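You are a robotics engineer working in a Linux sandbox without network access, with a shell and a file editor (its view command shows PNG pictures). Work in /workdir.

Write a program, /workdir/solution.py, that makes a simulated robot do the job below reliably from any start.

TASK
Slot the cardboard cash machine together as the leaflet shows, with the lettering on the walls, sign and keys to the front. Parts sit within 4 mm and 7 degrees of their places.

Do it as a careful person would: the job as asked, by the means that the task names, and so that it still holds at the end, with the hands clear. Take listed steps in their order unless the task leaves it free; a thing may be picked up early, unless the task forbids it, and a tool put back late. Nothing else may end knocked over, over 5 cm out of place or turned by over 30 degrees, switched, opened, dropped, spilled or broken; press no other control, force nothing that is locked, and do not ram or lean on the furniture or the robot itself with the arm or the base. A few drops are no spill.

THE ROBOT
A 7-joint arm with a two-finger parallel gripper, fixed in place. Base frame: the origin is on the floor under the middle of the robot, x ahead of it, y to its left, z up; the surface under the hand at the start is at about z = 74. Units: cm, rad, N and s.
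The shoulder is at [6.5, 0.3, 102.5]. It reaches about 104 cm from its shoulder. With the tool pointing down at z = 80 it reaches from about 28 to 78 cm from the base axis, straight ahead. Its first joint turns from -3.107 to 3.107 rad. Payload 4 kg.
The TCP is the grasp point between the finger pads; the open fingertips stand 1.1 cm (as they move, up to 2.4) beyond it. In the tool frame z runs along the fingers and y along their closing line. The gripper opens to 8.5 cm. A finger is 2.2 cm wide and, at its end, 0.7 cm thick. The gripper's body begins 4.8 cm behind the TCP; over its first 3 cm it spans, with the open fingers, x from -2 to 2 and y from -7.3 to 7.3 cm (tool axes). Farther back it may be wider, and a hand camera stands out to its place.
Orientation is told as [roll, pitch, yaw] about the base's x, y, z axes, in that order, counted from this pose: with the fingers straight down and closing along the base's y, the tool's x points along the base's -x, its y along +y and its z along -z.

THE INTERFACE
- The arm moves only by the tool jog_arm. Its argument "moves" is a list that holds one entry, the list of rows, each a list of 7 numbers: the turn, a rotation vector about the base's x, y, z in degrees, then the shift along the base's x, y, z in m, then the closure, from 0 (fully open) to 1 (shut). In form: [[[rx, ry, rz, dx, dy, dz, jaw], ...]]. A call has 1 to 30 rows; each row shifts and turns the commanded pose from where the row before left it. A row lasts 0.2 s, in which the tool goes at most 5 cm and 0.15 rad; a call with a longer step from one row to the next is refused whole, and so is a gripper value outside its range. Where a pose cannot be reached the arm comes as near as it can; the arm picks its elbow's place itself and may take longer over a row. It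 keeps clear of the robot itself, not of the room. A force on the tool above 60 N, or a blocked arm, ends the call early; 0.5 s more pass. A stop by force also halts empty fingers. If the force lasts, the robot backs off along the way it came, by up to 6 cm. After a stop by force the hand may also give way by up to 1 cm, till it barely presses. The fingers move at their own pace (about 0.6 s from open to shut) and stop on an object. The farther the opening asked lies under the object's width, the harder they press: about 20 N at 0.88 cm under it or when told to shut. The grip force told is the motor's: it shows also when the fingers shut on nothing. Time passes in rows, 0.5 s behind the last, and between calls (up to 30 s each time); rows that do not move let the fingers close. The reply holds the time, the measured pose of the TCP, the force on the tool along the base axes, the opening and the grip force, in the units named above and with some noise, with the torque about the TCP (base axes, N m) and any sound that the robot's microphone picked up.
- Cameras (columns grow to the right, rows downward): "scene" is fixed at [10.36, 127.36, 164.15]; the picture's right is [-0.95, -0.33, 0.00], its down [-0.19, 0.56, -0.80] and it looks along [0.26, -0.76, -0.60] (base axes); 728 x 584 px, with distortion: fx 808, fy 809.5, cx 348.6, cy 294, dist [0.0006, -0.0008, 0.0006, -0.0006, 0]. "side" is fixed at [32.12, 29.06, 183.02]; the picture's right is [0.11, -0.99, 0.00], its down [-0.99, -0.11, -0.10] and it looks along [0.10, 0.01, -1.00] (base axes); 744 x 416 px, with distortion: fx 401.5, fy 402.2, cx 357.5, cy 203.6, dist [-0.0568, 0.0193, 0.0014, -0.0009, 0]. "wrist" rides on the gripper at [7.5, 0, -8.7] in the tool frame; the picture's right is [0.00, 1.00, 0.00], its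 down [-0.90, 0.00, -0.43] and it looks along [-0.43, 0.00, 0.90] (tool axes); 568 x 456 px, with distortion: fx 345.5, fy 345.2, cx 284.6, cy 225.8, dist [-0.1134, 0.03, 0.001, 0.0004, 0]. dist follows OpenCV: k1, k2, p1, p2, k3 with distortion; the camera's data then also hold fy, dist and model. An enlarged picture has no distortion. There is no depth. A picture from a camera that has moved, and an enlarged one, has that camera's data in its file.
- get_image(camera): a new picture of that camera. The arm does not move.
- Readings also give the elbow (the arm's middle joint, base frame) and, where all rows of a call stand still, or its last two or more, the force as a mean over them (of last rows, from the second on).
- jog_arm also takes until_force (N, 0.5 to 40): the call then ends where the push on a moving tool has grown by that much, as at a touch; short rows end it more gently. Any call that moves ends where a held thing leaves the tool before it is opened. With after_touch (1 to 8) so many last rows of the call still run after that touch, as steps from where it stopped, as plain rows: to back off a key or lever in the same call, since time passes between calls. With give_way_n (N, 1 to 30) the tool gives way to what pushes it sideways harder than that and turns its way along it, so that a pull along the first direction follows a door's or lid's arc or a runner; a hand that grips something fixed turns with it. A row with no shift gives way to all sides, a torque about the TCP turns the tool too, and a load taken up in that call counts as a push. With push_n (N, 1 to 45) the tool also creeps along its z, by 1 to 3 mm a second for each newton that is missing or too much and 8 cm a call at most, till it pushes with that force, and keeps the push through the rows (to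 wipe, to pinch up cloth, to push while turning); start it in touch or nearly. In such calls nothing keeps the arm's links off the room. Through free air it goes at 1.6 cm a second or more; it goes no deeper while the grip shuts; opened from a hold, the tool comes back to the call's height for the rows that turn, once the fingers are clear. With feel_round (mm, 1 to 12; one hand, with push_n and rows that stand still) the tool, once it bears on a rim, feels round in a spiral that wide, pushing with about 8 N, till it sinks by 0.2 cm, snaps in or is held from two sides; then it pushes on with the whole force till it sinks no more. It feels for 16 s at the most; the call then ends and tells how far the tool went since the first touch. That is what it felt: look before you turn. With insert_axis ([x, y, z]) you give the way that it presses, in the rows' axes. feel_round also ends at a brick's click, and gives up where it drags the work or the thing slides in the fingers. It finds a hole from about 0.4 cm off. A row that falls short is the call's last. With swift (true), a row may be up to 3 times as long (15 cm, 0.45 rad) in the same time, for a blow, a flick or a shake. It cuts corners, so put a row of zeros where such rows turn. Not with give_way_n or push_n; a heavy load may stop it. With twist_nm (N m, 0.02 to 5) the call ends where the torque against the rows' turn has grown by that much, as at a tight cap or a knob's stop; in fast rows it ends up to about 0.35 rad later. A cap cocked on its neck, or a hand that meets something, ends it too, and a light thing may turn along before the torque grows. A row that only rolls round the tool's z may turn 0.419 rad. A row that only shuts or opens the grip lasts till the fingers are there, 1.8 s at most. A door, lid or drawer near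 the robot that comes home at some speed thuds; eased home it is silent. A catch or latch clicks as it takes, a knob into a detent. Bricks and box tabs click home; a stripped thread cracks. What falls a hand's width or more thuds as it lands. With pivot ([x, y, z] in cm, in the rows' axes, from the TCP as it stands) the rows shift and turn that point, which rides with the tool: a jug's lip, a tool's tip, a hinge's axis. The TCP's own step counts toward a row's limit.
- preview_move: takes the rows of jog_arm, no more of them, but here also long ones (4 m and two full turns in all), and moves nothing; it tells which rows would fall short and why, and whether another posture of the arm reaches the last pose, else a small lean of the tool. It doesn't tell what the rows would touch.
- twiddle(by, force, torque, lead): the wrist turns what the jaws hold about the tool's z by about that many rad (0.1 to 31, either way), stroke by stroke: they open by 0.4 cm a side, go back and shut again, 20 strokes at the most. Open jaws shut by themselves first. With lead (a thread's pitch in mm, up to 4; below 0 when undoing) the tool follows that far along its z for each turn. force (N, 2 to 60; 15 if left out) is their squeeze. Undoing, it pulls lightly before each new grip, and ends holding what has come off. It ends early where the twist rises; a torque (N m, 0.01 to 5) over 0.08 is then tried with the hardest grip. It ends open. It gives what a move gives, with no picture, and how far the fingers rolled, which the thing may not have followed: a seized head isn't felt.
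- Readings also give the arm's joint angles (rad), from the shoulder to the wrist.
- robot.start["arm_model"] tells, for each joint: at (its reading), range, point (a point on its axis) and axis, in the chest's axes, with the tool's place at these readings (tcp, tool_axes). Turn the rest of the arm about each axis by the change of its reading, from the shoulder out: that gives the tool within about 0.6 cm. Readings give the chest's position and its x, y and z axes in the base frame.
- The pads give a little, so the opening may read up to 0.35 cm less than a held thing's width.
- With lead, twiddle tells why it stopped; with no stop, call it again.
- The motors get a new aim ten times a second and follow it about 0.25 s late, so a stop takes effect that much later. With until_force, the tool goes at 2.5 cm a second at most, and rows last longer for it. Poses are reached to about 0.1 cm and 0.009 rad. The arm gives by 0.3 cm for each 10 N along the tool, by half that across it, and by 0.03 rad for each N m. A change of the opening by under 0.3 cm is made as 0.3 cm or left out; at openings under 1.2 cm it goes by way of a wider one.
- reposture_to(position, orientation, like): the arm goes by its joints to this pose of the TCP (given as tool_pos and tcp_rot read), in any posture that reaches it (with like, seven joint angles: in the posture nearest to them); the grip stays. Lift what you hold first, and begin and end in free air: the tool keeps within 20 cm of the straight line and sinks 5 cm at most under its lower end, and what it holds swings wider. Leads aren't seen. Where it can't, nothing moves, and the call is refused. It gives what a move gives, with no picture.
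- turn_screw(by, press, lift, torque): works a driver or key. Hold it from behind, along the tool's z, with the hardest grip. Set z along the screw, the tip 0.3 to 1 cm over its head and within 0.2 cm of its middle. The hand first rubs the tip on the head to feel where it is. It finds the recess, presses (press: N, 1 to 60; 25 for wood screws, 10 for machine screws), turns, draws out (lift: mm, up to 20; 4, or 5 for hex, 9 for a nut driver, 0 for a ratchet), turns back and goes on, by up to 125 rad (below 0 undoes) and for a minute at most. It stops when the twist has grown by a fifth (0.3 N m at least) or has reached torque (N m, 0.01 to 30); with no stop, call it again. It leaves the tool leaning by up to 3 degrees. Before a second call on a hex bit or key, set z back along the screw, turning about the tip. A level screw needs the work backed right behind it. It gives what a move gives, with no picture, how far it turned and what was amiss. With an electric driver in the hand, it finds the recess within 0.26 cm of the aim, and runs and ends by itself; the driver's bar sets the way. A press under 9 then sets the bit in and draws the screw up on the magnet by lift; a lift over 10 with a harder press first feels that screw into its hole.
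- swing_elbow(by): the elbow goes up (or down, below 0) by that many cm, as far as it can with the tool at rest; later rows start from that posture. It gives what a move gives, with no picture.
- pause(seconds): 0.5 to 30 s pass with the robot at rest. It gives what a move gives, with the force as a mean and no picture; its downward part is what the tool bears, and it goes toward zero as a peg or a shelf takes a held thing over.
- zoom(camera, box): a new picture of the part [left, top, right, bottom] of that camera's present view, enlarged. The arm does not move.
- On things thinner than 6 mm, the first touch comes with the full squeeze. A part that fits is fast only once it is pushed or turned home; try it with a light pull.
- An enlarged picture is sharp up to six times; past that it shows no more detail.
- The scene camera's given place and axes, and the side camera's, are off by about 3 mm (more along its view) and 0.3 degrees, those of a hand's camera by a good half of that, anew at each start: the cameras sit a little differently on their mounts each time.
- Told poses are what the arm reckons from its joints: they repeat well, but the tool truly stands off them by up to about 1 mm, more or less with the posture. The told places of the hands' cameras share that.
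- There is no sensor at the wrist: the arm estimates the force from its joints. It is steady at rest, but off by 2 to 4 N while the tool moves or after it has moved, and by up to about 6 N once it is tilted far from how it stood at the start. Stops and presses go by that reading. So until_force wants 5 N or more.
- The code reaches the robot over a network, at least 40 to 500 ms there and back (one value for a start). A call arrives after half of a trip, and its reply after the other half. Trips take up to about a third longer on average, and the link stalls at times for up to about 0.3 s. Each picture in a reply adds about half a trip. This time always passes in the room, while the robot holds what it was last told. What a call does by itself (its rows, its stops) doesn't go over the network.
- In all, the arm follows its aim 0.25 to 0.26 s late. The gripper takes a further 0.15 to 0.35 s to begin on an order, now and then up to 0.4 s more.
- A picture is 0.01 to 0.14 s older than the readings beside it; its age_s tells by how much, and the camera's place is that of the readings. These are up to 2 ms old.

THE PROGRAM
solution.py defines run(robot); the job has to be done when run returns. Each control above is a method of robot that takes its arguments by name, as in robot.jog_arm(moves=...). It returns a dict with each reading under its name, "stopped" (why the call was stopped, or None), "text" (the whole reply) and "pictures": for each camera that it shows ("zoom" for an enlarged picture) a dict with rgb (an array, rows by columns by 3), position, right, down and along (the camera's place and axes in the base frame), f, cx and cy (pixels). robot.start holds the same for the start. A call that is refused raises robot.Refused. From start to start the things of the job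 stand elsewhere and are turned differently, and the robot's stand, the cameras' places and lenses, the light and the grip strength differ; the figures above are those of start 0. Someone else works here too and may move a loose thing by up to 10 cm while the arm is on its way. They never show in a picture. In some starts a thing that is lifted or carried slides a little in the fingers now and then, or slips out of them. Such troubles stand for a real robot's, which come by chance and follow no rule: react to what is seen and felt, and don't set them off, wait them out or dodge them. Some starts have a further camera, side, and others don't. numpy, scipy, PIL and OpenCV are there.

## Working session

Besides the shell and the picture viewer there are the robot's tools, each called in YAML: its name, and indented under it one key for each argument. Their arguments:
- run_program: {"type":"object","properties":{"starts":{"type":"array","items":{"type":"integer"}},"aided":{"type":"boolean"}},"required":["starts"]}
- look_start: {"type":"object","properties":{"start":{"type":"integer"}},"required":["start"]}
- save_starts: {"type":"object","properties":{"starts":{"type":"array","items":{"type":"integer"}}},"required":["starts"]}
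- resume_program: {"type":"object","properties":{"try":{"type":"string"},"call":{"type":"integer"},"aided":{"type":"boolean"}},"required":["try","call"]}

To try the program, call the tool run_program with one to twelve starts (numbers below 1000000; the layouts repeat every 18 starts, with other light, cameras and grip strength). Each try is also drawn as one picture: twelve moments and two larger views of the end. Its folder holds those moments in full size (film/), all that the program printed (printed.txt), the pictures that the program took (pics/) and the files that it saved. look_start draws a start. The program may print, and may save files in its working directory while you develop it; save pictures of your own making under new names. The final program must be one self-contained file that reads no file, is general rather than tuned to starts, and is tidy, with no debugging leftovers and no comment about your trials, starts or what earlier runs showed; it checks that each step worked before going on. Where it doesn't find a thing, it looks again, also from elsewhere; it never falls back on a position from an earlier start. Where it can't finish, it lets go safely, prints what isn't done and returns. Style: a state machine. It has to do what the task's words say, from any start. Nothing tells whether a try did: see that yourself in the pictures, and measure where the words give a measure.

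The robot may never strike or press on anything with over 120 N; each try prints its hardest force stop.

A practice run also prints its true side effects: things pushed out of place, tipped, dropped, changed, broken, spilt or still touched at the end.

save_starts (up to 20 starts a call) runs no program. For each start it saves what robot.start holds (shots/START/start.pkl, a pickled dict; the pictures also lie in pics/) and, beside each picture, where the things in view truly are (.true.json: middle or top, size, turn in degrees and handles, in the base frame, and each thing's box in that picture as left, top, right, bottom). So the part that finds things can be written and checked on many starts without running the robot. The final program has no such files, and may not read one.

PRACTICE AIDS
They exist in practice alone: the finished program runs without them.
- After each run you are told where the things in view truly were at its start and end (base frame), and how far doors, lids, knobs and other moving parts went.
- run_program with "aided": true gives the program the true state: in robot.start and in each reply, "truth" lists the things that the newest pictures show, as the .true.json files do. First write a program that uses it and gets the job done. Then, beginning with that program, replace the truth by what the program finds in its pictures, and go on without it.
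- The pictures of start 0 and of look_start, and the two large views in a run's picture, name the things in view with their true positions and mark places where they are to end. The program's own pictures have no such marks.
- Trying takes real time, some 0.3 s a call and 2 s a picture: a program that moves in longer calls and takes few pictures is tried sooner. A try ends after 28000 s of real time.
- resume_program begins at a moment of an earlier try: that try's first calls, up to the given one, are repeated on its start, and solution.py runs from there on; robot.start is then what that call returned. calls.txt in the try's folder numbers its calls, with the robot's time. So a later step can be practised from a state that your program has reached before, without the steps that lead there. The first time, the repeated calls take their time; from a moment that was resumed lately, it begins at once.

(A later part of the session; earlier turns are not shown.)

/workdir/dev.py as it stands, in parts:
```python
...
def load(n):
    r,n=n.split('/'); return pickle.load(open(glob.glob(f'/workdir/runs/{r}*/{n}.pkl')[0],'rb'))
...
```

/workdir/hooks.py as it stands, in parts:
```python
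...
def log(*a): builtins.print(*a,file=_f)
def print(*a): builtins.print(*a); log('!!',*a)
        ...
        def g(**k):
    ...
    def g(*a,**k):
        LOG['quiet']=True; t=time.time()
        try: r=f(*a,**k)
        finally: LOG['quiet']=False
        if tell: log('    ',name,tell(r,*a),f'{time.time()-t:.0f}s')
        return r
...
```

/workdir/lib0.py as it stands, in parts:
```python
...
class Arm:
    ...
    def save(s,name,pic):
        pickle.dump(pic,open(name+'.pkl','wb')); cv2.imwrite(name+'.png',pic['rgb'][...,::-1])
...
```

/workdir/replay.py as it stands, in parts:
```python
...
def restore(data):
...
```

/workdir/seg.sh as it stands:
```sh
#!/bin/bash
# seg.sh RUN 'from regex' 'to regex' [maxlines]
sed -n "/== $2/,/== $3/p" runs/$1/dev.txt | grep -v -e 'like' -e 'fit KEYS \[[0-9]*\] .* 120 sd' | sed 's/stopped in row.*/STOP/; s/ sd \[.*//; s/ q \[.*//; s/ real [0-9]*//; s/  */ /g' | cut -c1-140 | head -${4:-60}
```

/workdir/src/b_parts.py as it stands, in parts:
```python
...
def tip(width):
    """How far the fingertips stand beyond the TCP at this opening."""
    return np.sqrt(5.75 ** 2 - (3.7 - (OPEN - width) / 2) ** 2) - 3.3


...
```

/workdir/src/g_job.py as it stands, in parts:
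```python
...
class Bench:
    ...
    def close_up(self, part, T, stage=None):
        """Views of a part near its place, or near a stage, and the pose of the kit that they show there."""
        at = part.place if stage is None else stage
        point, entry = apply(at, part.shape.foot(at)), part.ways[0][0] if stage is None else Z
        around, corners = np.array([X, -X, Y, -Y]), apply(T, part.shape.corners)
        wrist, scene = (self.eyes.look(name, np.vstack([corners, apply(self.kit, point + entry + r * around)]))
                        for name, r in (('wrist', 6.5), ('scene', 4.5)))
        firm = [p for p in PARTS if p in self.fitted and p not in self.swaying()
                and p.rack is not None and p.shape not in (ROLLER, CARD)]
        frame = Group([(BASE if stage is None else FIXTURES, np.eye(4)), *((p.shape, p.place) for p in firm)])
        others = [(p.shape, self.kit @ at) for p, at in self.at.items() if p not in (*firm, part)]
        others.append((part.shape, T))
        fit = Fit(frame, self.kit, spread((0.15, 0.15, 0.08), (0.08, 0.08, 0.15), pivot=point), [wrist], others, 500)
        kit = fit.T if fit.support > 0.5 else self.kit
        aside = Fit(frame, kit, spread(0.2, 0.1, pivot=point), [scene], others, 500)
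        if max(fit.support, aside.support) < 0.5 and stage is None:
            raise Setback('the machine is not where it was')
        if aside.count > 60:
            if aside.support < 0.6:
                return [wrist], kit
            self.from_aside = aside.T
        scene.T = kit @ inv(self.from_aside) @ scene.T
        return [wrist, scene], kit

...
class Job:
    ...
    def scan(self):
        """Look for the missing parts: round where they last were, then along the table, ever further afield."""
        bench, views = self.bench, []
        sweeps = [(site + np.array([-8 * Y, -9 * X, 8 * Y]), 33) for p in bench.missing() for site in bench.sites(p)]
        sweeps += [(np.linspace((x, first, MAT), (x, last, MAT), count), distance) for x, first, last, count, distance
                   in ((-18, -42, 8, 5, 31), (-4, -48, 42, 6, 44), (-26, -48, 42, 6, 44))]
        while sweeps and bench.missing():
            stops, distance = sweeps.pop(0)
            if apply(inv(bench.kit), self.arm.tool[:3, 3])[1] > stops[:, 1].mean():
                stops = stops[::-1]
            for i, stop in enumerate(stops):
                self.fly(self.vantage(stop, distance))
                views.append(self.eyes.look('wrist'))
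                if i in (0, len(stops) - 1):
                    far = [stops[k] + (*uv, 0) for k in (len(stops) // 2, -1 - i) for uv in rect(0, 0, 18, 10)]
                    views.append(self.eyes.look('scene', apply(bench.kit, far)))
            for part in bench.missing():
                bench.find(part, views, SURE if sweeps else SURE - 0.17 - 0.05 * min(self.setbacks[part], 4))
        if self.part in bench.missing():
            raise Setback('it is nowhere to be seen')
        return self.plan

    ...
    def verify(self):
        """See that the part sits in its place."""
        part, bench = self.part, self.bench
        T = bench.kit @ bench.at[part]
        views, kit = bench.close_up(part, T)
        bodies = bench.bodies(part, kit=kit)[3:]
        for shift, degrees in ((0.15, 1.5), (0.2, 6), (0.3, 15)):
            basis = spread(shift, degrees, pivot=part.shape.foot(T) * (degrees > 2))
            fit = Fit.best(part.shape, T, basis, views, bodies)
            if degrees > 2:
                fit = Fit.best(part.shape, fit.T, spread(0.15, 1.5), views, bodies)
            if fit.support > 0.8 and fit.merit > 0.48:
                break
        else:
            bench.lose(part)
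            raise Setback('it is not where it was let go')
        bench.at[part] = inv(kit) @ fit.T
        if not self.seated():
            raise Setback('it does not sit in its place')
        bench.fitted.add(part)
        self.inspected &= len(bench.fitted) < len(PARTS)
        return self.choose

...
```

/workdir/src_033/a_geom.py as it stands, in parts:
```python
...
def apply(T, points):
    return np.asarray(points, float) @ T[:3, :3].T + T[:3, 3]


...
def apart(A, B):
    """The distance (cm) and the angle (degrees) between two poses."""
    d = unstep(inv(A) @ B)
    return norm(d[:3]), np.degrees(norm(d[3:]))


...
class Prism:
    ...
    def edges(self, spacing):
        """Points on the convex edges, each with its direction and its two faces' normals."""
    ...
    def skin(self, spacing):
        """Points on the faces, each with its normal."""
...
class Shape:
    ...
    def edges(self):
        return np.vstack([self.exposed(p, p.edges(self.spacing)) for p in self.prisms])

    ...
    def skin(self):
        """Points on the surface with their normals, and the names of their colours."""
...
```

View /workdir/v/ends.png

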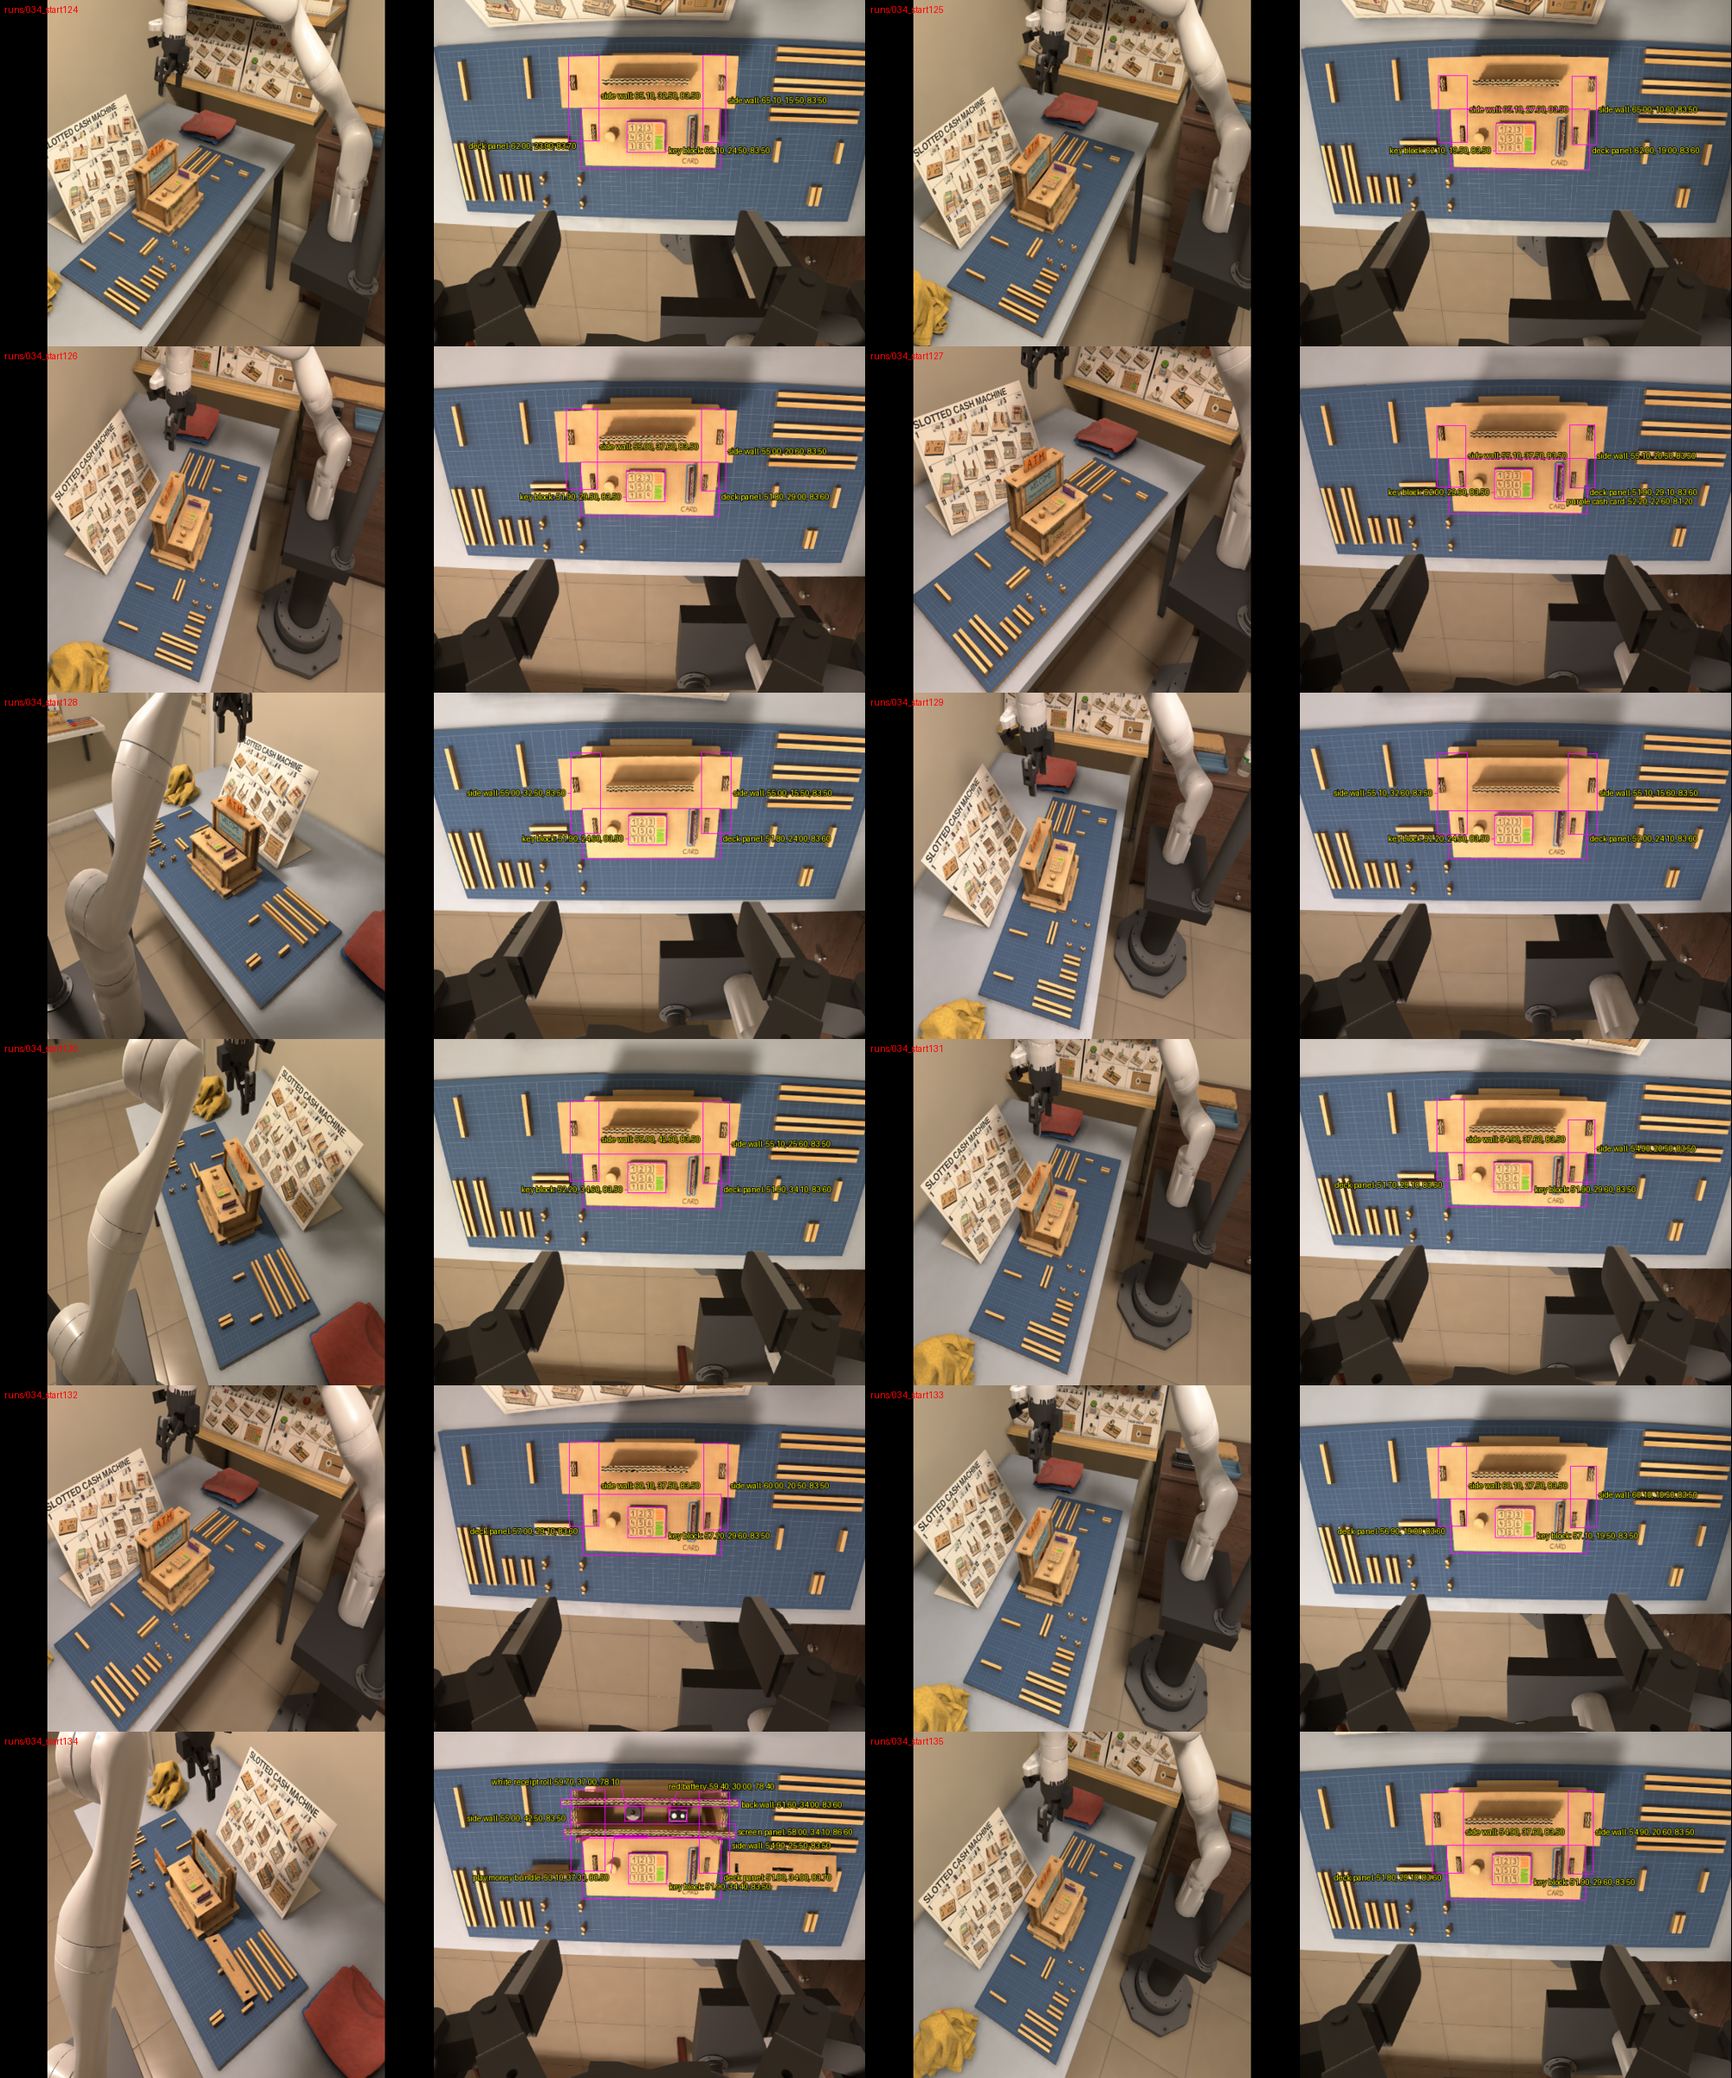

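```bash
cd /workdir; ./seg.sh 034_start134 'roof:plan' 'roof:finish' 900 | cut -c1-200 | grep -v "^ *fit" | uniq -c | cut -c5- | head -90; python - <<'EOF'
from PIL import Image
import glob
fs=sorted(glob.glob('/workdir/runs/034_start134/pics/*.png'))
print(fs[-12:])
EOF
```

```text
  1 == roof:plan call 398
  1  choose_grasp c2.99 w5.8 o6.8 r6.9 tcp[ 0.00 -0.04 1.43] z[ 0.00 -0.00 -1.00] cam[ 0.00 1.00 -0.00] 1s
  1 == roof:approach call 398
  1  400 jog 18 t 662.2 [48.31, 5.05, 80.89] F [-0.3, 1.4, -0.4] w 6.72 0.0
  1 == roof:grip call 401
  1  402 jog 1 t 663.8 [48.3, 5.07, 80.46] F [0.4, -0.2, 0.1] w 6.72 0.1 1s 
  1  403 jog 5 un=7 t 665.5 [48.29, 4.94, 78.36] F [1.2, 1.3, 1.1] w 6.72 0.1 2s 
  1  404 jog 2 un=7 t 666.6 [48.25, 4.96, 77.78] F [1.1, 0.6, 0.3] w 6.72 0.1 1s 
  1  405 jog 1 t 668.1 [48.25, 4.96, 77.8] F [1.1, 0.5, 0.2] w 5.8 19.0 3s 
  1  406 jog 2 t 669.2 off [-11.46 -29.04 -12.77] rot [ 0.26 0.12 -0.36] F [0.2, 0.6, -2.1] w 5.8 18.4 3s 
  1 == roof:carry call 406
  1  408 jog 16 t 672.1 off [ -7.35 -18.52 6.13] rot [0.09 0.40 0.05] F [1.5, 0.6, 0.4] w 5.57 0.1
  1  409 pau se=1 t 673.8 off [ -7.36 -18.52 6.14] rot [0.15 0.23 0.04] F [1.5, 0.5, 0.1] w 5.57 0.1
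  1 !! roof: it has slipped out of the fingers
  1 == roof:recover call 409
  1  410 jog 4 t 675.7 [52.5, 15.42, 102.45] F [0.7, 1.0, -1.3] w 6.16 0.1 2s 
  1 == roof:choose call 410 mem 329
  1 == roof:scan call 410
  1  411 swi by=15 t 678.2 [52.51, 15.43, 102.43] F [0.4, 0.2, -1.4] w 6.16 0.1
  1  413 jog 15 t 682.1 [52.68, 7.52, 105.84] F [1.2, 0.9, -0.4] w 8.51 0.1
  1  417 jog 5 t 684.8 [43.79, 15.53, 105.79] F [1.3, 0.0, -1.2] w 8.51 0.1 1s 
  1  420 jog 5 t 687.1 [52.78, 23.57, 105.74] F [1.0, -1.1, -0.5] w 8.51 0.1 1s 
  1  find roof 5 [ -4.65 -23.72 -0.49 0.01 21.71 -0.02] [(1.22, -4.7, -23.7, -0.5), (1.22, -4.7, -23.7, -0.5), (1.22, -4.7, -23.7, -0.5)] 56s
  1 == roof:plan call 422
  1 == roof:inspect call 422
  1  424 jog 15 t 721.7 [55.12, 35.19, 108.66] F [1.5, 0.1, -0.1] w 8.51 0.0
  1  427 jog 27 t 728.4 [54.92, 33.06, 108.7] F [1.2, 1.1, 0.0] w 8.51 0.0
  1  430 jog 14 t 732.5 [54.49, 32.93, 108.69] F [0.9, 0.1, -0.5] w 8.51 0.1
  1 == roof:choose call 432 mem 450
  1 == roof:plan call 432
  1  choose_grasp None 0s
  1  choose_grasp c3.91 w5.8 o7.3 r6.9 tcp[ 0.00 -0.04 1.88] z[ 0.00 -0.00 -1.00] cam[ 0.00 -1.00 0.00] 0s
  1  choose_grasp c3.91 w5.8 o7.3 r6.9 tcp[ 0.00 -0.04 1.88] z[ 0.00 -0.00 -1.00] cam[ 0.00 1.00 -0.00] 0s
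  1  choose_grasp c3.69 w5.8 o8.0 r6.9 tcp[0.00 6.13 1.35] z[ 0.00 0.13 -0.99] cam[ 0.00 -0.99 -0.13] 0s
  2  choose_grasp c3.91 w5.8 o7.3 r6.9 tcp[ 0.00 -0.04 1.88] z[ 0.00 -0.00 -1.00] cam[ 0.00 -1.00 0.00] 0s
  1  choose_grasp c3.91 w5.8 o7.3 r6.9 tcp[ 0.00 -0.04 1.88] z[ 0.00 -0.00 -1.00] cam[ 0.00 1.00 -0.00] 0s
  1  choose_grasp c3.67 w5.8 o8.0 r6.9 tcp[ 0.00 -6.34 1.43] z[ 0.00 -0.00 -1.00] cam[ 0.00 1.00 -0.00] 0s
  1  choose_grasp c3.91 w5.8 o7.3 r6.9 tcp[ 0.00 -0.04 1.88] z[ 0.00 -0.00 -1.00] cam[ 0.00 1.00 -0.00] 0s
 10  choose_grasp None 0s
  2  choose_grasp c4.24 w5.8 o7.3 r6.9 tcp[ 0.00 -0.04 1.88] z[ 0.00 -0.00 -1.00] cam[ 0.00 -1.00 0.00] 1s
  1  choose_grasp c3.74 w5.8 o6.8 r6.9 tcp[0.00 7.16 1.43] z[ 0.00 -0.00 -1.00] cam[ 0.00 -1.00 0.00] 0s
  1  choose_grasp c4.24 w5.8 o7.3 r6.9 tcp[ 0.00 -0.04 1.88] z[ 0.00 -0.00 -1.00] cam[ 0.00 -1.00 0.00] 1s
  1  choose_grasp c4.24 w5.8 o7.3 r6.9 tcp[ 0.00 -0.04 1.88] z[ 0.00 -0.00 -1.00] cam[ 0.00 1.00 -0.00] 1s
  1  choose_grasp c4.24 w5.8 o7.3 r6.9 tcp[ 0.00 -0.04 1.88] z[ 0.00 -0.00 -1.00] cam[ 0.00 -1.00 0.00] 1s
  1  choose_grasp c3.75 w5.8 o6.8 r6.9 tcp[ 0.00 -7.24 1.43] z[ 0.00 -0.00 -1.00] cam[ 0.00 1.00 -0.00] 0s
  1  choose_grasp c4.24 w5.8 o7.3 r6.9 tcp[ 0.00 -0.04 1.88] z[ 0.00 -0.00 -1.00] cam[ 0.00 1.00 -0.00] 1s
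 18  choose_grasp None 0s
  2  choose_grasp c4.24 w5.8 o7.3 r6.9 tcp[ 0.00 -0.04 1.88] z[ 0.00 -0.00 -1.00] cam[ 0.00 -1.00 0.00] 1s
  1  choose_grasp c3.74 w5.8 o6.8 r6.9 tcp[0.00 7.16 1.43] z[ 0.00 -0.00 -1.00] cam[ 0.00 -1.00 0.00] 0s
  1  choose_grasp c4.24 w5.8 o7.3 r6.9 tcp[ 0.00 -0.04 1.88] z[ 0.00 -0.00 -1.00] cam[ 0.00 -1.00 0.00] 1s
  1  choose_grasp c4.24 w5.8 o7.3 r6.9 tcp[ 0.00 -0.04 1.88] z[ 0.00 -0.00 -1.00] cam[ 0.00 1.00 -0.00] 1s
  1  choose_grasp c4.24 w5.8 o7.3 r6.9 tcp[ 0.00 -0.04 1.88] z[ 0.00 -0.00 -1.00] cam[ 0.00 -1.00 0.00] 1s
  1  choose_grasp c3.75 w5.8 o6.8 r6.9 tcp[ 0.00 -7.24 1.43] z[ 0.00 -0.00 -1.00] cam[ 0.00 1.00 -0.00] 0s
  1  choose_grasp c4.24 w5.8 o7.3 r6.9 tcp[ 0.00 -0.04 1.88] z[ 0.00 -0.00 -1.00] cam[ 0.00 1.00 -0.00] 1s
 18  choose_grasp None 0s
  1 !! roof: there is no way to take hold of it
  1 == roof:recover call 432
  1  433 jog 4 t 762.9 [54.3, 32.75, 112.66] F [0.4, 0.4, -0.9] w 8.51 0.1 22s 
  1 == roof:choose call 433 mem 450
  1 == roof:scan call 433
  1  435 jog 6 t 765.2 [52.74, 23.54, 105.91] F [1.9, 1.0, -1.2] w 8.51 0.0 2s 
  1  439 jog 5 t 767.8 [43.85, 15.51, 105.8] F [1.7, 1.0, -2.2] w 8.51 0.0 1s 
  1  442 jog 5 t 770.1 [52.79, 7.51, 105.75] F [-0.1, 0.7, -1.2] w 8.51 0.1 2s 
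  1  find roof 5 [ -4.64 -23.71 -0.49 -0.01 21.67 -0.05] [(1.21, -4.6, -23.7, -0.5), (0.39, -3.6, -18.2, 20.3)] 6s
  1 == roof:plan call 444
  1 == roof:inspect call 444
  1  446 jog 15 t 781.3 [55.0, 35.16, 108.62] F [0.3, 0.5, -0.2] w 8.51 0.0
  1  449 jog 27 t 788.0 [55.07, 33.0, 108.77] F [1.6, 1.4, -1.1] w 8.51 0.0
  1  452 jog 14 t 792.1 [54.59, 33.01, 108.72] F [0.7, 0.6, -0.7] w 8.51 0.0
  1 == roof:choose call 454 mem 450
  1 == roof:plan call 454
  1  choose_grasp None 0s
  1  choose_grasp c3.91 w5.8 o7.3 r6.9 tcp[ 0.00 -0.04 1.88] z[ 0.00 -0.00 -1.00] cam[ 0.00 -1.00 0.00] 0s
  1  choose_grasp c3.91 w5.8 o7.3 r6.9 tcp[ 0.00 -0.04 1.88] z[ 0.00 -0.00 -1.00] cam[ 0.00 1.00 -0.00] 0s
  1  choose_grasp c3.69 w5.8 o8.0 r6.9 tcp[0.00 6.13 1.35] z[ 0.00 0.13 -0.99] cam[ 0.00 -0.99 -0.13] 0s
  2  choose_grasp c3.91 w5.8 o7.3 r6.9 tcp[ 0.00 -0.04 1.88] z[ 0.00 -0.00 -1.00] cam[ 0.00 -1.00 0.00] 0s
  1  choose_grasp c3.91 w5.8 o7.3 r6.9 tcp[ 0.00 -0.04 1.88] z[ 0.00 -0.00 -1.00] cam[ 0.00 1.00 -0.00] 0s
  1  choose_grasp c3.67 w5.8 o8.0 r6.9 tcp[ 0.00 -6.34 1.43] z[ 0.00 -0.00 -1.00] cam[ 0.00 1.00 -0.00] 0s
  1  choose_grasp c3.91 w5.8 o7.3 r6.9 tcp[ 0.00 -0.04 1.88] z[ 0.00 -0.00 -1.00] cam[ 0.00 1.00 -0.00] 0s
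  1  choose_grasp None 1s
  9  choose_grasp None 0s
  2  choose_grasp c4.24 w5.8 o7.3 r6.9 tcp[ 0.00 -0.04 1.88] z[ 0.00 -0.00 -1.00] cam[ 0.00 -1.00 0.00] 1s
  1  choose_grasp c3.74 w5.8 o6.8 r6.9 tcp[0.00 7.16 1.43] z[ 0.00 -0.00 -1.00] cam[ 0.00 -1.00 0.00] 0s
  1  choose_grasp c4.24 w5.8 o7.3 r6.9 tcp[ 0.00 -0.04 1.88] z[ 0.00 -0.00 -1.00] cam[ 0.00 -1.00 0.00] 1s
  1  choose_grasp c4.24 w5.8 o7.3 r6.9 tcp[ 0.00 -0.04 1.88] z[ 0.00 -0.00 -1.00] cam[ 0.00 1.00 -0.00] 1s
  1  choose_grasp c4.24 w5.8 o7.3 r6.9 tcp[ 0.00 -0.04 1.88] z[ 0.00 -0.00 -1.00] cam[ 0.00 -1.00 0.00] 1s
  1  choose_grasp c3.75 w5.8 o6.8 r6.9 tcp[ 0.00 -7.24 1.43] z[ 0.00 -0.00 -1.00] cam[ 0.00 1.00 -0.00] 0s
  1  choose_grasp c4.24 w5.8 o7.3 r6.9 tcp[ 0.00 -0.04 1.88] z[ 0.00 -0.00 -1.00] cam[ 0.00 1.00 -0.00] 1s
 18  choose_grasp None 0s
  2  choose_grasp c4.24 w5.8 o7.3 r6.9 tcp[ 0.00 -0.04 1.88] z[ 0.00 -0.00 -1.00] cam[ 0.00 -1.00 0.00] 1s
['/workdir/runs/034_start134/pics/520_zoom.png', '/workdir/runs/034_start134/pics/523_zoom.png', '/workdir/runs/034_start134/pics/524_zoom.png', '/workdir/runs/034_start134/pics/529_wrist.png', '/workdir/runs/034_start134/pics/530_zoom.png', '/workdir/runs/034_start134/pics/533_wrist.png', '/workdir/runs/034_start134/pics/536_wrist.png', '/workdir/runs/034_start134/pics/537_zoom.png', '/workdir/runs/034_start134/pics/540_zoom.png', '/workdir/runs/034_start134/pics/543_zoom.png', '/workdir/runs/034_start134/pics/546_zoom.png', '/workdir/runs/034_start134/pics/547_zoom.png']
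```

```bash
cd /workdir; python - <<'EOF'
from PIL import Image
d='/workdir/runs/034_start134/pics/'
ims=[Image.open(d+f).convert('RGB') for f in ('529_wrist.png','530_zoom.png','536_wrist.png','537_zoom.png')]
W=Image.new('RGB',(1500,1200))
for i,im in enumerate(ims):
    im.thumbnail((750,600)); W.paste(im,((i%2)*750,(i//2)*600))
W.save('v/o.png')
EOF
cat src/a_geom.py | sed -n 150,310p
```

```text
        d = p[:, None, :2] - self.a
        t = np.clip((d * e).sum(2) / (e * e).sum(1), 0, 1)
        side = norm(d - t[..., None] * e, axis=2).min(1) * np.where(self.encloses(p), -1, 1)
        cap = np.maximum(self.lo - p[:, 2], p[:, 2] - self.hi)
        return np.hypot(side.clip(0), cap.clip(0)) + np.minimum(np.maximum(side, cap), 0)

    def blocks(self, points, eye):
        """Whether the solid lies between each point and the eye."""
        p = points @ self.axes.T
        d = self.axes @ eye - p
        d[np.abs(d) < 1e-9] = 1e-9
        t = np.sort([(self.low + 0.01 - p) / d, (self.high - 0.01 - p) / d], 0)
        t0, t1 = t[0].max(1).clip(0.04 / norm(d, axis=1)), t[1].min(1).clip(None, 1)
        hit = t0 < t1
        if hit.any():
            s = p[hit, :2] + t0[hit, None] * d[hit, :2]
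            r = (t1 - t0)[hit, None] * d[hit, :2]
            e, g = self.b - self.a, self.a - s[:, None]
            det = r[:, :1] * e[:, 1] - r[:, 1:] * e[:, 0] + 1e-12
            along = (g[..., 0] * e[:, 1] - g[..., 1] * e[:, 0]) / det
            on = (g[..., 0] * r[:, 1:] - g[..., 1] * r[:, :1]) / det
            hit[hit] = self.encloses(s) | ((along > 0) & (along < 1) & (on > 0) & (on < 1)).any(1)
        return hit

    def edges(self, spacing):
        """Points on the convex edges, each with its direction and its two faces' normals."""
        rows = []
        up = self.axes[2]
        a0, a1 = self.lift(self.a, self.lo), self.lift(self.a, self.hi)
        run, out = self.lift(self.b - self.a, 0), self.lift(self.out, 0)
        before = self.lift(self.out_before, 0)
        for i in range(len(self.a)):
            lines = list(compress([(a0[i], run[i], -up, out[i]), (a1[i], run[i], up, out[i])], self.rims))
            if before[i] @ run[i] < 0:
                lines.append((a0[i], a1[i] - a0[i], before[i], out[i]))
            for start, d, n1, n2 in lines:
                n = max(1, round(norm(d) / spacing))
                rows += [(start + d * (j + 0.5) / n, unit(d), n1, n2) for j in range(n)]
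        return np.array(rows)

    def skin(self, spacing):
        """Points on the faces, each with its normal."""
        n = np.maximum(2, np.round((self.high - self.low) / spacing)).astype(int)
        u, v, w = (self.low[i] + (np.arange(n[i]) + 0.5) / n[i] * (self.high - self.low)[i]
                   for i in range(3))
        uv = np.stack(np.meshgrid(u, v), -1).reshape(-1, 2)
        uv = uv[self.encloses(uv)]
        rows = [(p, s * self.axes[2]) for h, s in ((self.lo, -1), (self.hi, 1))
                for p in self.lift(uv, h)]
        ends = np.cumsum(norm(self.b - self.a, axis=1))
        for s in np.arange(spacing / 2, ends[-1], spacing):
            i = np.searchsorted(ends, s)
            at = self.b[i] - unit(self.b[i] - self.a[i]) * (ends[i] - s)
            rows += [(np.r_[at, h] @ self.axes, np.r_[self.out[i], 0] @ self.axes) for h in w]
        return np.array(rows)


def box(x, y, z, colour='card'):
    return Prism('z', z[0], z[1], rect(np.mean(x), np.mean(y), np.ptp(x), np.ptp(y)), colour=colour)


def soft_box(middle, size, radius, colour):
    """The three prisms that make up a box with rounded edges."""
    return [Prism(axis, middle[k] - size[k] / 2 + radius, middle[k] + size[k] / 2 - radius,
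                  rounded(*np.delete(middle, k), *np.delete(size, k), radius), colour=colour, rims=(False, False))
            for k, axis in enumerate('xyz')]


class Shape:
    """A rigid body made of prisms. Each prism in `paint` colours the surface within it."""

    def __init__(self, *prisms, spacing=0.3, paint=()):
        self.prisms, self.spacing, self.paint = prisms, spacing, paint
        self.corners = np.vstack([p.lift(p.a, h) for p in prisms for h in (p.lo, p.hi)])
        self.low, self.high = self.corners.min(0), self.corners.max(0)

    @cached_property
    def edges(self):
        return np.vstack([self.exposed(p, p.edges(self.spacing)) for p in self.prisms])

    @cached_property
    def skin(self):
        """Points on the surface with their normals, and the names of their colours."""
        skins = [self.exposed(p, p.skin(2 * self.spacing)) for p in self.prisms]
        rows = np.vstack(skins)
        colours = np.array([p.colour for p, s in zip(self.prisms, skins) for _ in s], object)
        for patch in self.paint:
            colours[patch.gaps(rows[:, 0]) < 0] = patch.colour
        return rows, colours

    @cached_property
    def middle(self):
        return self.skin[0][:, 0].mean(0)

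    def foot(self, T):
        """The point under the origin that is level with the underside at the pose T, in the body's frame."""
        return T[2, :3] * (self.corners @ T[2, :3]).min()

    def exposed(self, prism, rows):
        for other in self.prisms:
            if other is not prism:
                rows = rows[other.gaps(rows[:, 0]) > -0.01]
        return rows

    def gaps(self, T, points, within=2.0):
        """The points' distances from the body at the pose T, told up to a limit."""
        p = apply(inv(T), points)
        gap = np.full(len(p), within, float)
        close = np.flatnonzero(((p > self.low - within) & (p < self.high + within)).all(1))
        for prism in self.prisms if len(close) else ():
            q = p[close] @ prism.axes.T
            near = close[((q > prism.low - within) & (q < prism.high + within)).all(1)]
            if len(near):
                gap[near] = np.minimum(gap[near], prism.gaps(p[near]))
        return gap

    def blocks(self, T, points, eye):
        back = inv(T)
        p, eye = apply(back, points), apply(back, eye)
        lowest, highest = np.minimum(p.min(0), eye), np.maximum(p.max(0), eye)
        if (lowest > self.high).any() or (highest < self.low).any():
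            return np.zeros(len(p), bool)
        return np.any([prism.blocks(p, eye) for prism in self.prisms], 0)


class Group:
    """Several bodies, each a shape with its pose, taken as one."""

    def __init__(self, bodies):
        self.bodies = list(bodies)
        self.edges = np.vstack([shape.edges @ T[:3, :3].T + np.outer([1, 0, 0, 0], T[:3, 3])
                                for shape, T in self.bodies])

    def blocks(self, T, points, eye):
        return np.any([shape.blocks(T @ at, points, eye) for shape, at in self.bodies], 0)


class Obstacles:
    """Bodies that a moving shape has to keep clear of."""

    def __init__(self, bodies):
        self.bodies = list(bodies)
        self.points = Group(self.bodies).edges[:, 0]
        corners = [apply(T, shape.corners) for shape, T in self.bodies]
        self.low, self.high = (np.array([f(c, 0) for c in corners]) for f in (np.min, np.max))

    def gap(self, shape, T, within):
        """The least distance of the shape at the pose T from them, told up to a limit."""
        corners = apply(T, shape.corners)
        low, high = corners.min(0) - within, corners.max(0) + within
        near = self.points[((self.points > low) & (self.points < high)).all(1)]
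        gap = shape.gaps(T, near, within).min(initial=within)
        for i in np.flatnonzero(((self.high > low) & (self.low < high)).all(1)):
            body, at = self.bodies[i]
            gap = min(gap, body.gaps(at, corners, within).min())
        return gap

    def gaps(self, points, within):
        """The points' distances from them, told up to a limit."""
        flat = points.reshape(-1, 3)
        return np.min([shape.gaps(T, flat, within) for shape, T in self.bodies], 0).reshape(points.shape[:-1])
```

View /workdir/v/o.png

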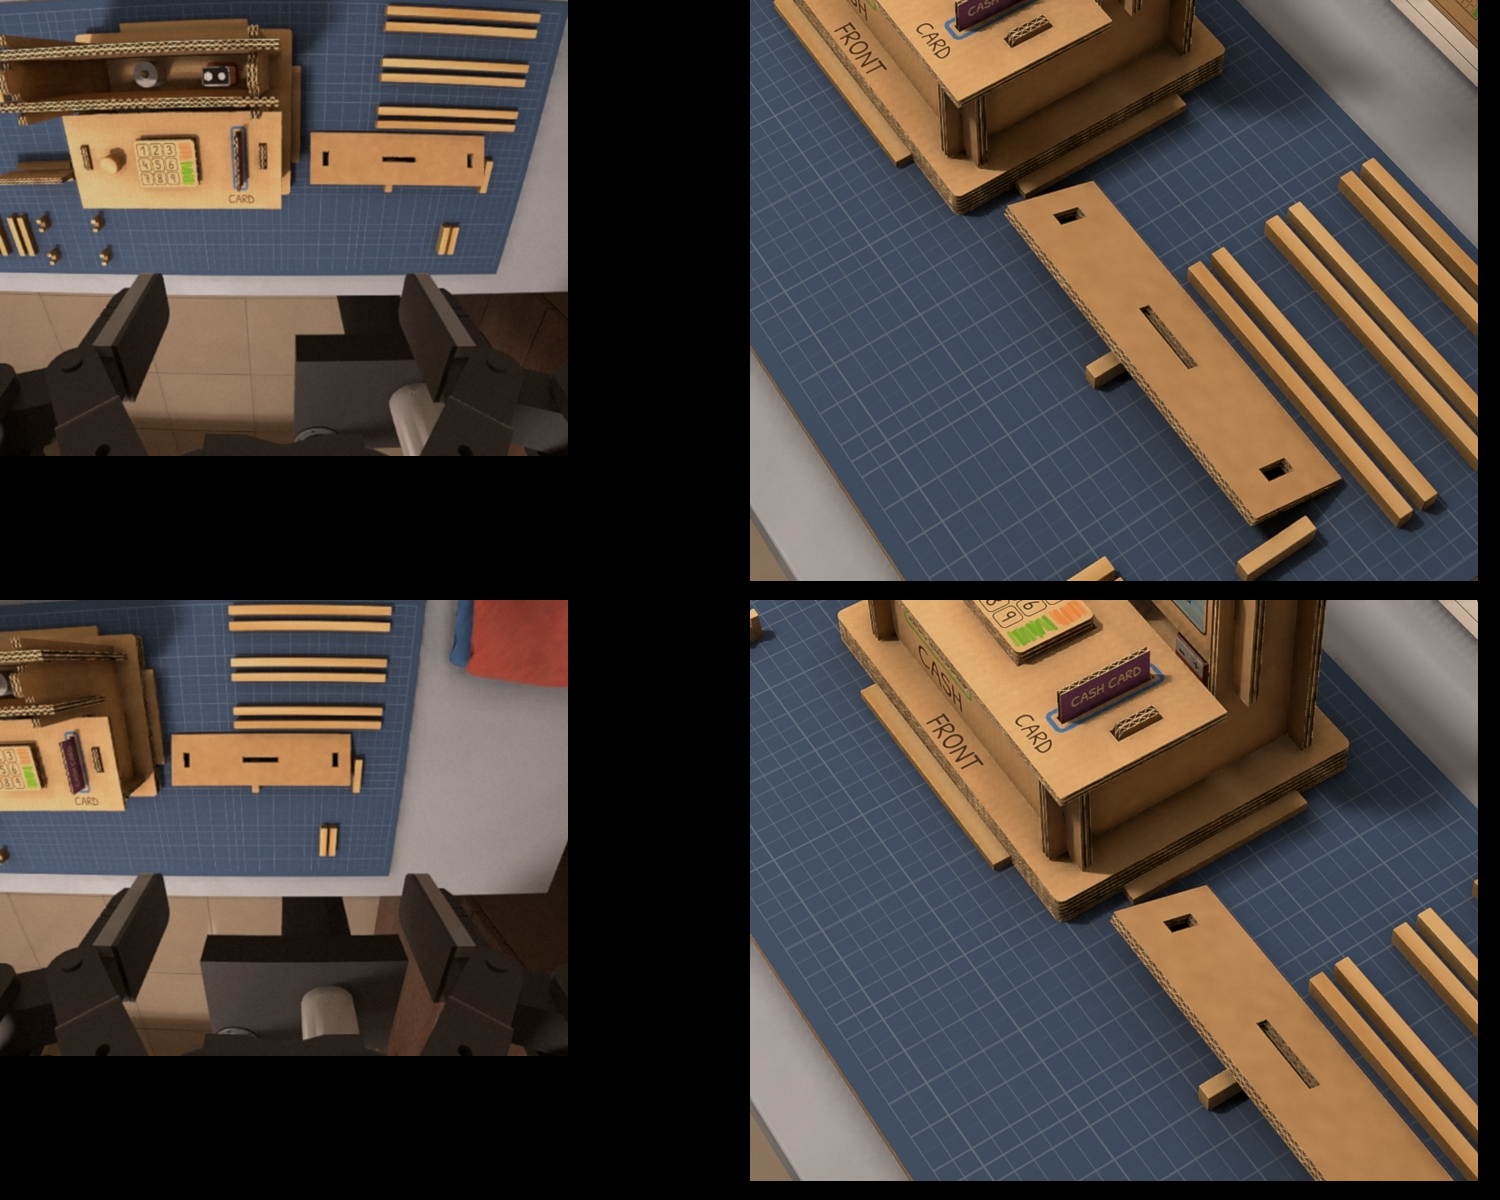

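```bash
cd /workdir; grep -H "^!!" runs/0{19,2[0-9],3[0-9]}_*/dev.txt | sed 's/runs\///; s/\/dev.txt:!!//' | awk '{k=$1; $1=""; a[k]=a[k] ";" $0} END{for(k in a) print k, a[k]}' | sort | sed 's/it has slipped out of the fingers/SLIP/g; s/there is no way to take hold of it/NOWAY/g; s/it does not sit in its place/NOSIT/g; s/is not where it was/GONE/g; s/it is nowhere to be seen/UNSEEN/g' | cut -c1-260; grep -n "def pinch" -A22 src/d_arm.py
```

```text
019_start31 ; battery: SLIP; motor: SLIP
019_start44 ; motor: the motor GONE; card: it has been shifted; card: NOSIT
020_start44 ; P 0 0 6 [-9.00 6.00] [ 8.00 -5.00 46.00]; P 0.08 0 6 [ 1.00 -3.00] [ 12.00 -0.00 100.00]; P -0.08 0 6 [-4.00 11.00] [-4.00 -9.00 46.00]; P 0.16 0 6 [2.00 2.00] [ 13.00 -4.00 101.00]; P -0.16 0 6 [-11.00 3.00] [-4.00 -3.00 96.00]; P 0.24 0 6 [16.0
021_start44 ; P 0 0.1 [ 0.00 4.00 37.00]; P 0 -0.1 0.1 0.25 [ 6.00 -15.00 121.00] [ 9.00 -6.00 104.00] [ 9.00 -6.00 98.00]; P 0.15 0 0.1 0.25 [ 14.00 6.00 104.00] [ 17.00 8.00 101.00] [16.00 7.00 95.00]; P -0.15 0 [ 1.00 0.00 45.00]; P 0.1 0.1 [10.00 6.00 43.0
022_start50 ; back wall: a side wall leans; back wall: no clear way for the arm; left side wall: NOSIT; back wall: NOWAY; back wall: UNSEEN; back wall: NOWAY; back wall: NOWAY
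023_start0 ; scenario 0 ['right bearer!', 'left bearer!', 'back roller!', 'front roller!', 'money!']; right bearer: SLIP; left bearer: SLIP; back roller: SLIP; front roller: SLIP; money: SLIP
023_start3 ; scenario 3 ['right side wall!', 'left side wall!', 'front wall!']; right side wall: SLIP; left side wall: SLIP; front wall: SLIP
023_start4 ; scenario 4 ['card sleeve!', 'right side wall', 'left side wall', 'back wall', 'deck', 'card!', 'key block!']; card sleeve: SLIP; card: SLIP; card: the card GONE; card: the fingers did not close on it as they should; card: the fingers did not close
023_start9 ; scenario 0 ['right bearer!', 'left bearer!', 'back roller!', 'front roller!', 'money!']; right bearer: SLIP; left bearer: SLIP; back roller: SLIP; front roller: SLIP; money: SLIP
024_start13 ; scenario 13 ['card sleeve~', 'right bearer~', 'left bearer~', 'back roller~', 'front roller~', 'money~', 'right side wall~', 'left side wall~', 'front wall~', 'back wall~', 'screen~', 'deck~', 'card~', 'key block~', 'roof~', 'sign~']; front rolle
024_start14 ; scenario 14 ['battery~', 'motor~', 'receipt roll~', 'card sleeve', 'right side wall~', 'left side wall~', 'front wall~', 'back wall~', 'screen~', 'deck~', 'card~', 'roof~', 'sign~']; motor: the fingers did not close on it as they should; card sle
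024_start2 ; scenario 2 ['card sleeve', 'right side wall', 'left side wall', 'front wall', 'back wall', 'screen!', 'deck!', 'card!', 'key block!', 'roof!', 'sign!']; back wall: NOSIT; screen: SLIP; deck: SLIP; card: SLIP; card: NOSIT; key block: SLIP; roof: SL
024_start6 ; scenario 6 ['card sleeve', 'right side wall', 'left side wall', 'front wall', 'back wall', 'screen!', 'deck!', 'card!', 'key block!', 'roof!', 'sign!']; back wall: no clear way for the arm; screen: SLIP; deck: SLIP; card: SLIP; card: NOWAY
026_start53 ; motor: SLIP; card sleeve: the card sleeve GONE; card sleeve: the card sleeve GONE; card: SLIP
027_start72 ; right side wall: NOSIT
027_start73 ; battery: the battery GONE; battery: the battery GONE; battery: the battery GONE
027_start74 ; right side wall: NOSIT
027_start81 ; front wall: a side wall leans
028_start100 ; motor: SLIP; left side wall: NOSIT
028_start107 ; money: SLIP; card: it does not go in; card: NOSIT; card: it does not go in; card: NOSIT; back wall: it is no longer in its place; back wall: NOWAY; back wall: NOWAY; back wall: UNSEEN; back wall: UNSEEN
028_start111 ; motor: NOSIT; key block: it has been shifted
028_start91 ; battery: the battery GONE; card: it does not go in; card: NOSIT; card: the machine GONE; card: NOSIT
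028_start92 ; receipt roll: the receipt roll GONE
033_start113 ; battery: SLIP; battery: the battery GONE; battery: UNSEEN; battery: UNSEEN; battery: UNSEEN; battery: UNSEEN; battery: UNSEEN; battery: UNSEEN
033_start114 ; card: SLIP
033_start115 ; roof: SLIP; roof: NOWAY; roof: NOWAY; roof: NOWAY
033_start119 ; sign: SLIP
033_start120 ; motor: the motor GONE
033_start121 ; motor: SLIP; motor: it has been shifted; motor: it has been shifted; motor: it has slid too far in the fingers; front roller: SLIP; card: it has been shifted
033_start122 ; left side wall: NOSIT
034_start126 ; front wall: NOSIT
034_start127 ; battery: the battery GONE
034_start131 ; card sleeve: NOSIT
034_start134 ; roof: SLIP; roof: NOWAY; roof: NOWAY; roof: NOWAY; roof: NOWAY
034_start135 ; card: SLIP; card: UNSEEN
147:    def pinch(self, width):
148-        """Close on a thing with a force that card can bear. Tells whether the fingers hold it.
149-
150-        The force grows with how far the opening lies under the width; each grip shows how fast.
151-        """
152-        under = FIRM / np.median(self.stiffnesses or [60])
153-        for _ in range(3):
154-            self.grip(width - 0.045 - under)
155-            if not max(0.12, width - 0.4) < self.width < width + 0.25:
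156-                return False
157-            if self.jaw < 1 and self.width > width - 0.12:
158-                self.stiffnesses.append(np.clip(self.squeeze / under, 17, 80))
159-            if self.squeeze > 0.6 * FIRM:
160-                break
161-            under = min(under * FIRM / max(self.squeeze, 1), under + 0.4)
162-            self.grip(width + 0.4)
163-        return self.squeeze > 3
164-
165-    def overturned(self):
166-        """Whether the shoulder faces away from the work, where its first joint soon comes to its stop."""
167-        return self.joints[1] < -0.3
168-
169-    def raise_elbow(self):
```

```bash
cd /workdir; export OMP_NUM_THREADS=1; cat > t61.py <<'EOF'
from replay import *
import collections
depths=collections.defaultdict(list)
for d in sorted(glob.glob('runs/02[678]_*')+glob.glob('runs/03[34]_*')):
    L=pickle.load(open(d+'/log.pkl','rb')); S=L['states']; out=[]
    for k,(call,label,data) in enumerate(S[:-1]):
        name,st=label.split(':')
        if st=='carry' or (st=='grip' and S[k+1][1].endswith('recover')):
            j=restore(data if st=='carry' else S[k+1][2]); g=j.grasp
            if j.held is None: continue
            T=j.arm.tool@j.held
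            # how far the part can go along the tool's z, and downward, before leaving the pads
            P=apply(j.held,np.vstack([j.part.shape.edges[:,0],j.part.shape.skin[0][:,0]]))
            P=P[(np.abs(P[:,0])<1.1)&(np.abs(P[:,1])>g.width/2-0.12)]
            dep=tip(g.width)-P[:,2].min() if len(P) else np.nan
            lean=np.degrees(np.arccos(-j.arm.tool[2,2]))
            depths[name].append((dep,lean))
            nxt=S[k+1][1].split(':')[1]
            if nxt=='recover': out.append(f'{name}@{st} DROP dep {dep:.1f} lean {lean:.0f}')
            elif nxt=='align' and k+2<len(S):
                j2=restore(S[k+2][2])
                if j2.held is not None:
                    s,a=apart(j.held,j2.held)
                    if s>0.35 or a>3: out.append(f'{name} slid {(j2.held-j.held)[:3,3].round(1)} {a:.0f}deg dep {dep:.1f} lean {lean:.0f}')
    if out: print(d[5:],'; '.join(out))
for n,v in depths.items():
    v=np.array(v); print(f'{n:16s}',len(v),'depth',np.nanpercentile(v[:,0],(0,50,100)).round(1),'lean',np.percentile(v[:,1],(0,50,100)).round(0))
EOF
python t61.py
```

```text
027_start77 key block slid [ 0.1  0.  -0.1] 4deg dep 0.8 lean 12
027_start83 card sleeve slid [ 0.4 -0.  -0.4] 3deg dep 3.0 lean 17
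028_start100 motor@carry DROP dep 0.8 lean 22; motor slid [ 0.2 -0.  -0.4] 1deg dep 1.3 lean 53; screen slid [0.1 0.  0.3] 4deg dep 2.8 lean 7
028_start102 front wall slid [0.1 0.  0.9] 2deg dep 2.9 lean 0
028_start106 left bearer slid [-0.9  0.   1.3] 29deg dep 2.3 lean 8; right side wall slid [-0.5 -0.   1.1] 1deg dep 3.0 lean 22; left side wall slid [-2.5 -0.   3. ] 19deg dep 3.0 lean 37
028_start107 money@grip DROP dep 1.0 lean 0; money slid [-0.1 -0.   0.6] 1deg dep 1.0 lean 0
028_start98 screen slid [ 0.3 -0.   0.2] 3deg dep 2.8 lean 0
033_start113 battery@carry DROP dep 3.0 lean 0
033_start114 card@grip DROP dep 1.5 lean 4; roof slid [-0.  -0.   0.7] 0deg dep 1.0 lean 0
033_start115 back wall slid [ 0.3 -0.   0.6] 3deg dep 2.9 lean 0; screen slid [ 0.1 -0.1  1. ] 0deg dep 2.9 lean 1; deck slid [-0.1 -0.1  0.1] 4deg dep 1.0 lean 22; roof@carry DROP dep 0.8 lean 1; sign slid [-0.   0.   0.4] 2deg dep 2.9 lean 0
033_start117 right side wall slid [-0.7 -0.   1.2] 2deg dep 2.8 lean 30
033_start119 left side wall slid [0.1 0.  0.3] 4deg dep 2.5 lean 52; sign@carry DROP dep 2.9 lean 8
033_start121 motor@carry DROP dep 0.8 lean 15; motor slid [ 0.7 -0.  -0.1] 1deg dep 1.3 lean 52; front roller@carry DROP dep 0.8 lean 0
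034_start134 motor slid [0.  0.  0.2] 3deg dep 0.9 lean 0; screen slid [ 0.  -0.   0.4] 4deg dep 2.8 lean 1; deck slid [-0.1 -0.1  0.1] 3deg dep 0.9 lean 45; roof@carry DROP dep 0.8 lean 1
034_start135 left bearer slid [-0.2  0.   0.4] 10deg dep 2.3 lean 8; screen slid [0.1 0.  0.3] 3deg dep 2.9 lean 1; card@carry DROP dep 1.5 lean 5
battery          47 depth [1.1 2.9 3.1] lean [ 0.  0. 37.]
motor            50 depth [0.6 0.8 2. ] lean [ 0.  1. 53.]
receipt roll     43 depth [1.4 2.5 2.6] lean [ 0.  0. 38.]
card sleeve      44 depth [2.5 3.  3.1] lean [ 0.  0. 17.]
right bearer     43 depth [1.8 2.3 2.4] lean [0. 0. 8.]
left bearer      43 depth [2.2 2.3 2.4] lean [ 7.  8. 23.]
back roller      43 depth [0.8 0.9 1.1] lean [0. 1. 1.]
front roller     44 depth [0.8 1.  1.1] lean [0. 1. 1.]
money            44 depth [0.9 1.  1.1] lean [ 0.  0. 15.]
right side wall  43 depth [1.6 2.8 3.1] lean [15. 23. 45.]
left side wall   43 depth [2.2 2.4 3. ] lean [15. 37. 52.]
front wall       45 depth [2.8 2.9 2.9] lean [0. 1. 2.]
back wall        43 depth [2.7 2.8 3. ] lean [ 0.  1. 45.]
screen           43 depth [2.7 2.8 2.9] lean [0. 0. 8.]
deck             43 depth [0.9 1.  1.2] lean [14. 45. 46.]
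card             45 depth [1.1 1.5 1.6] lean [ 4.  5. 23.]
key block        43 depth [0.7 0.8 0.9] lean [ 6. 22. 30.]
roof             44 depth [0.7 1.  2.1] lean [ 0.  0. 22.]
sign             43 depth [2.4 2.8 2.9] lean [ 0.  0. 23.]
```

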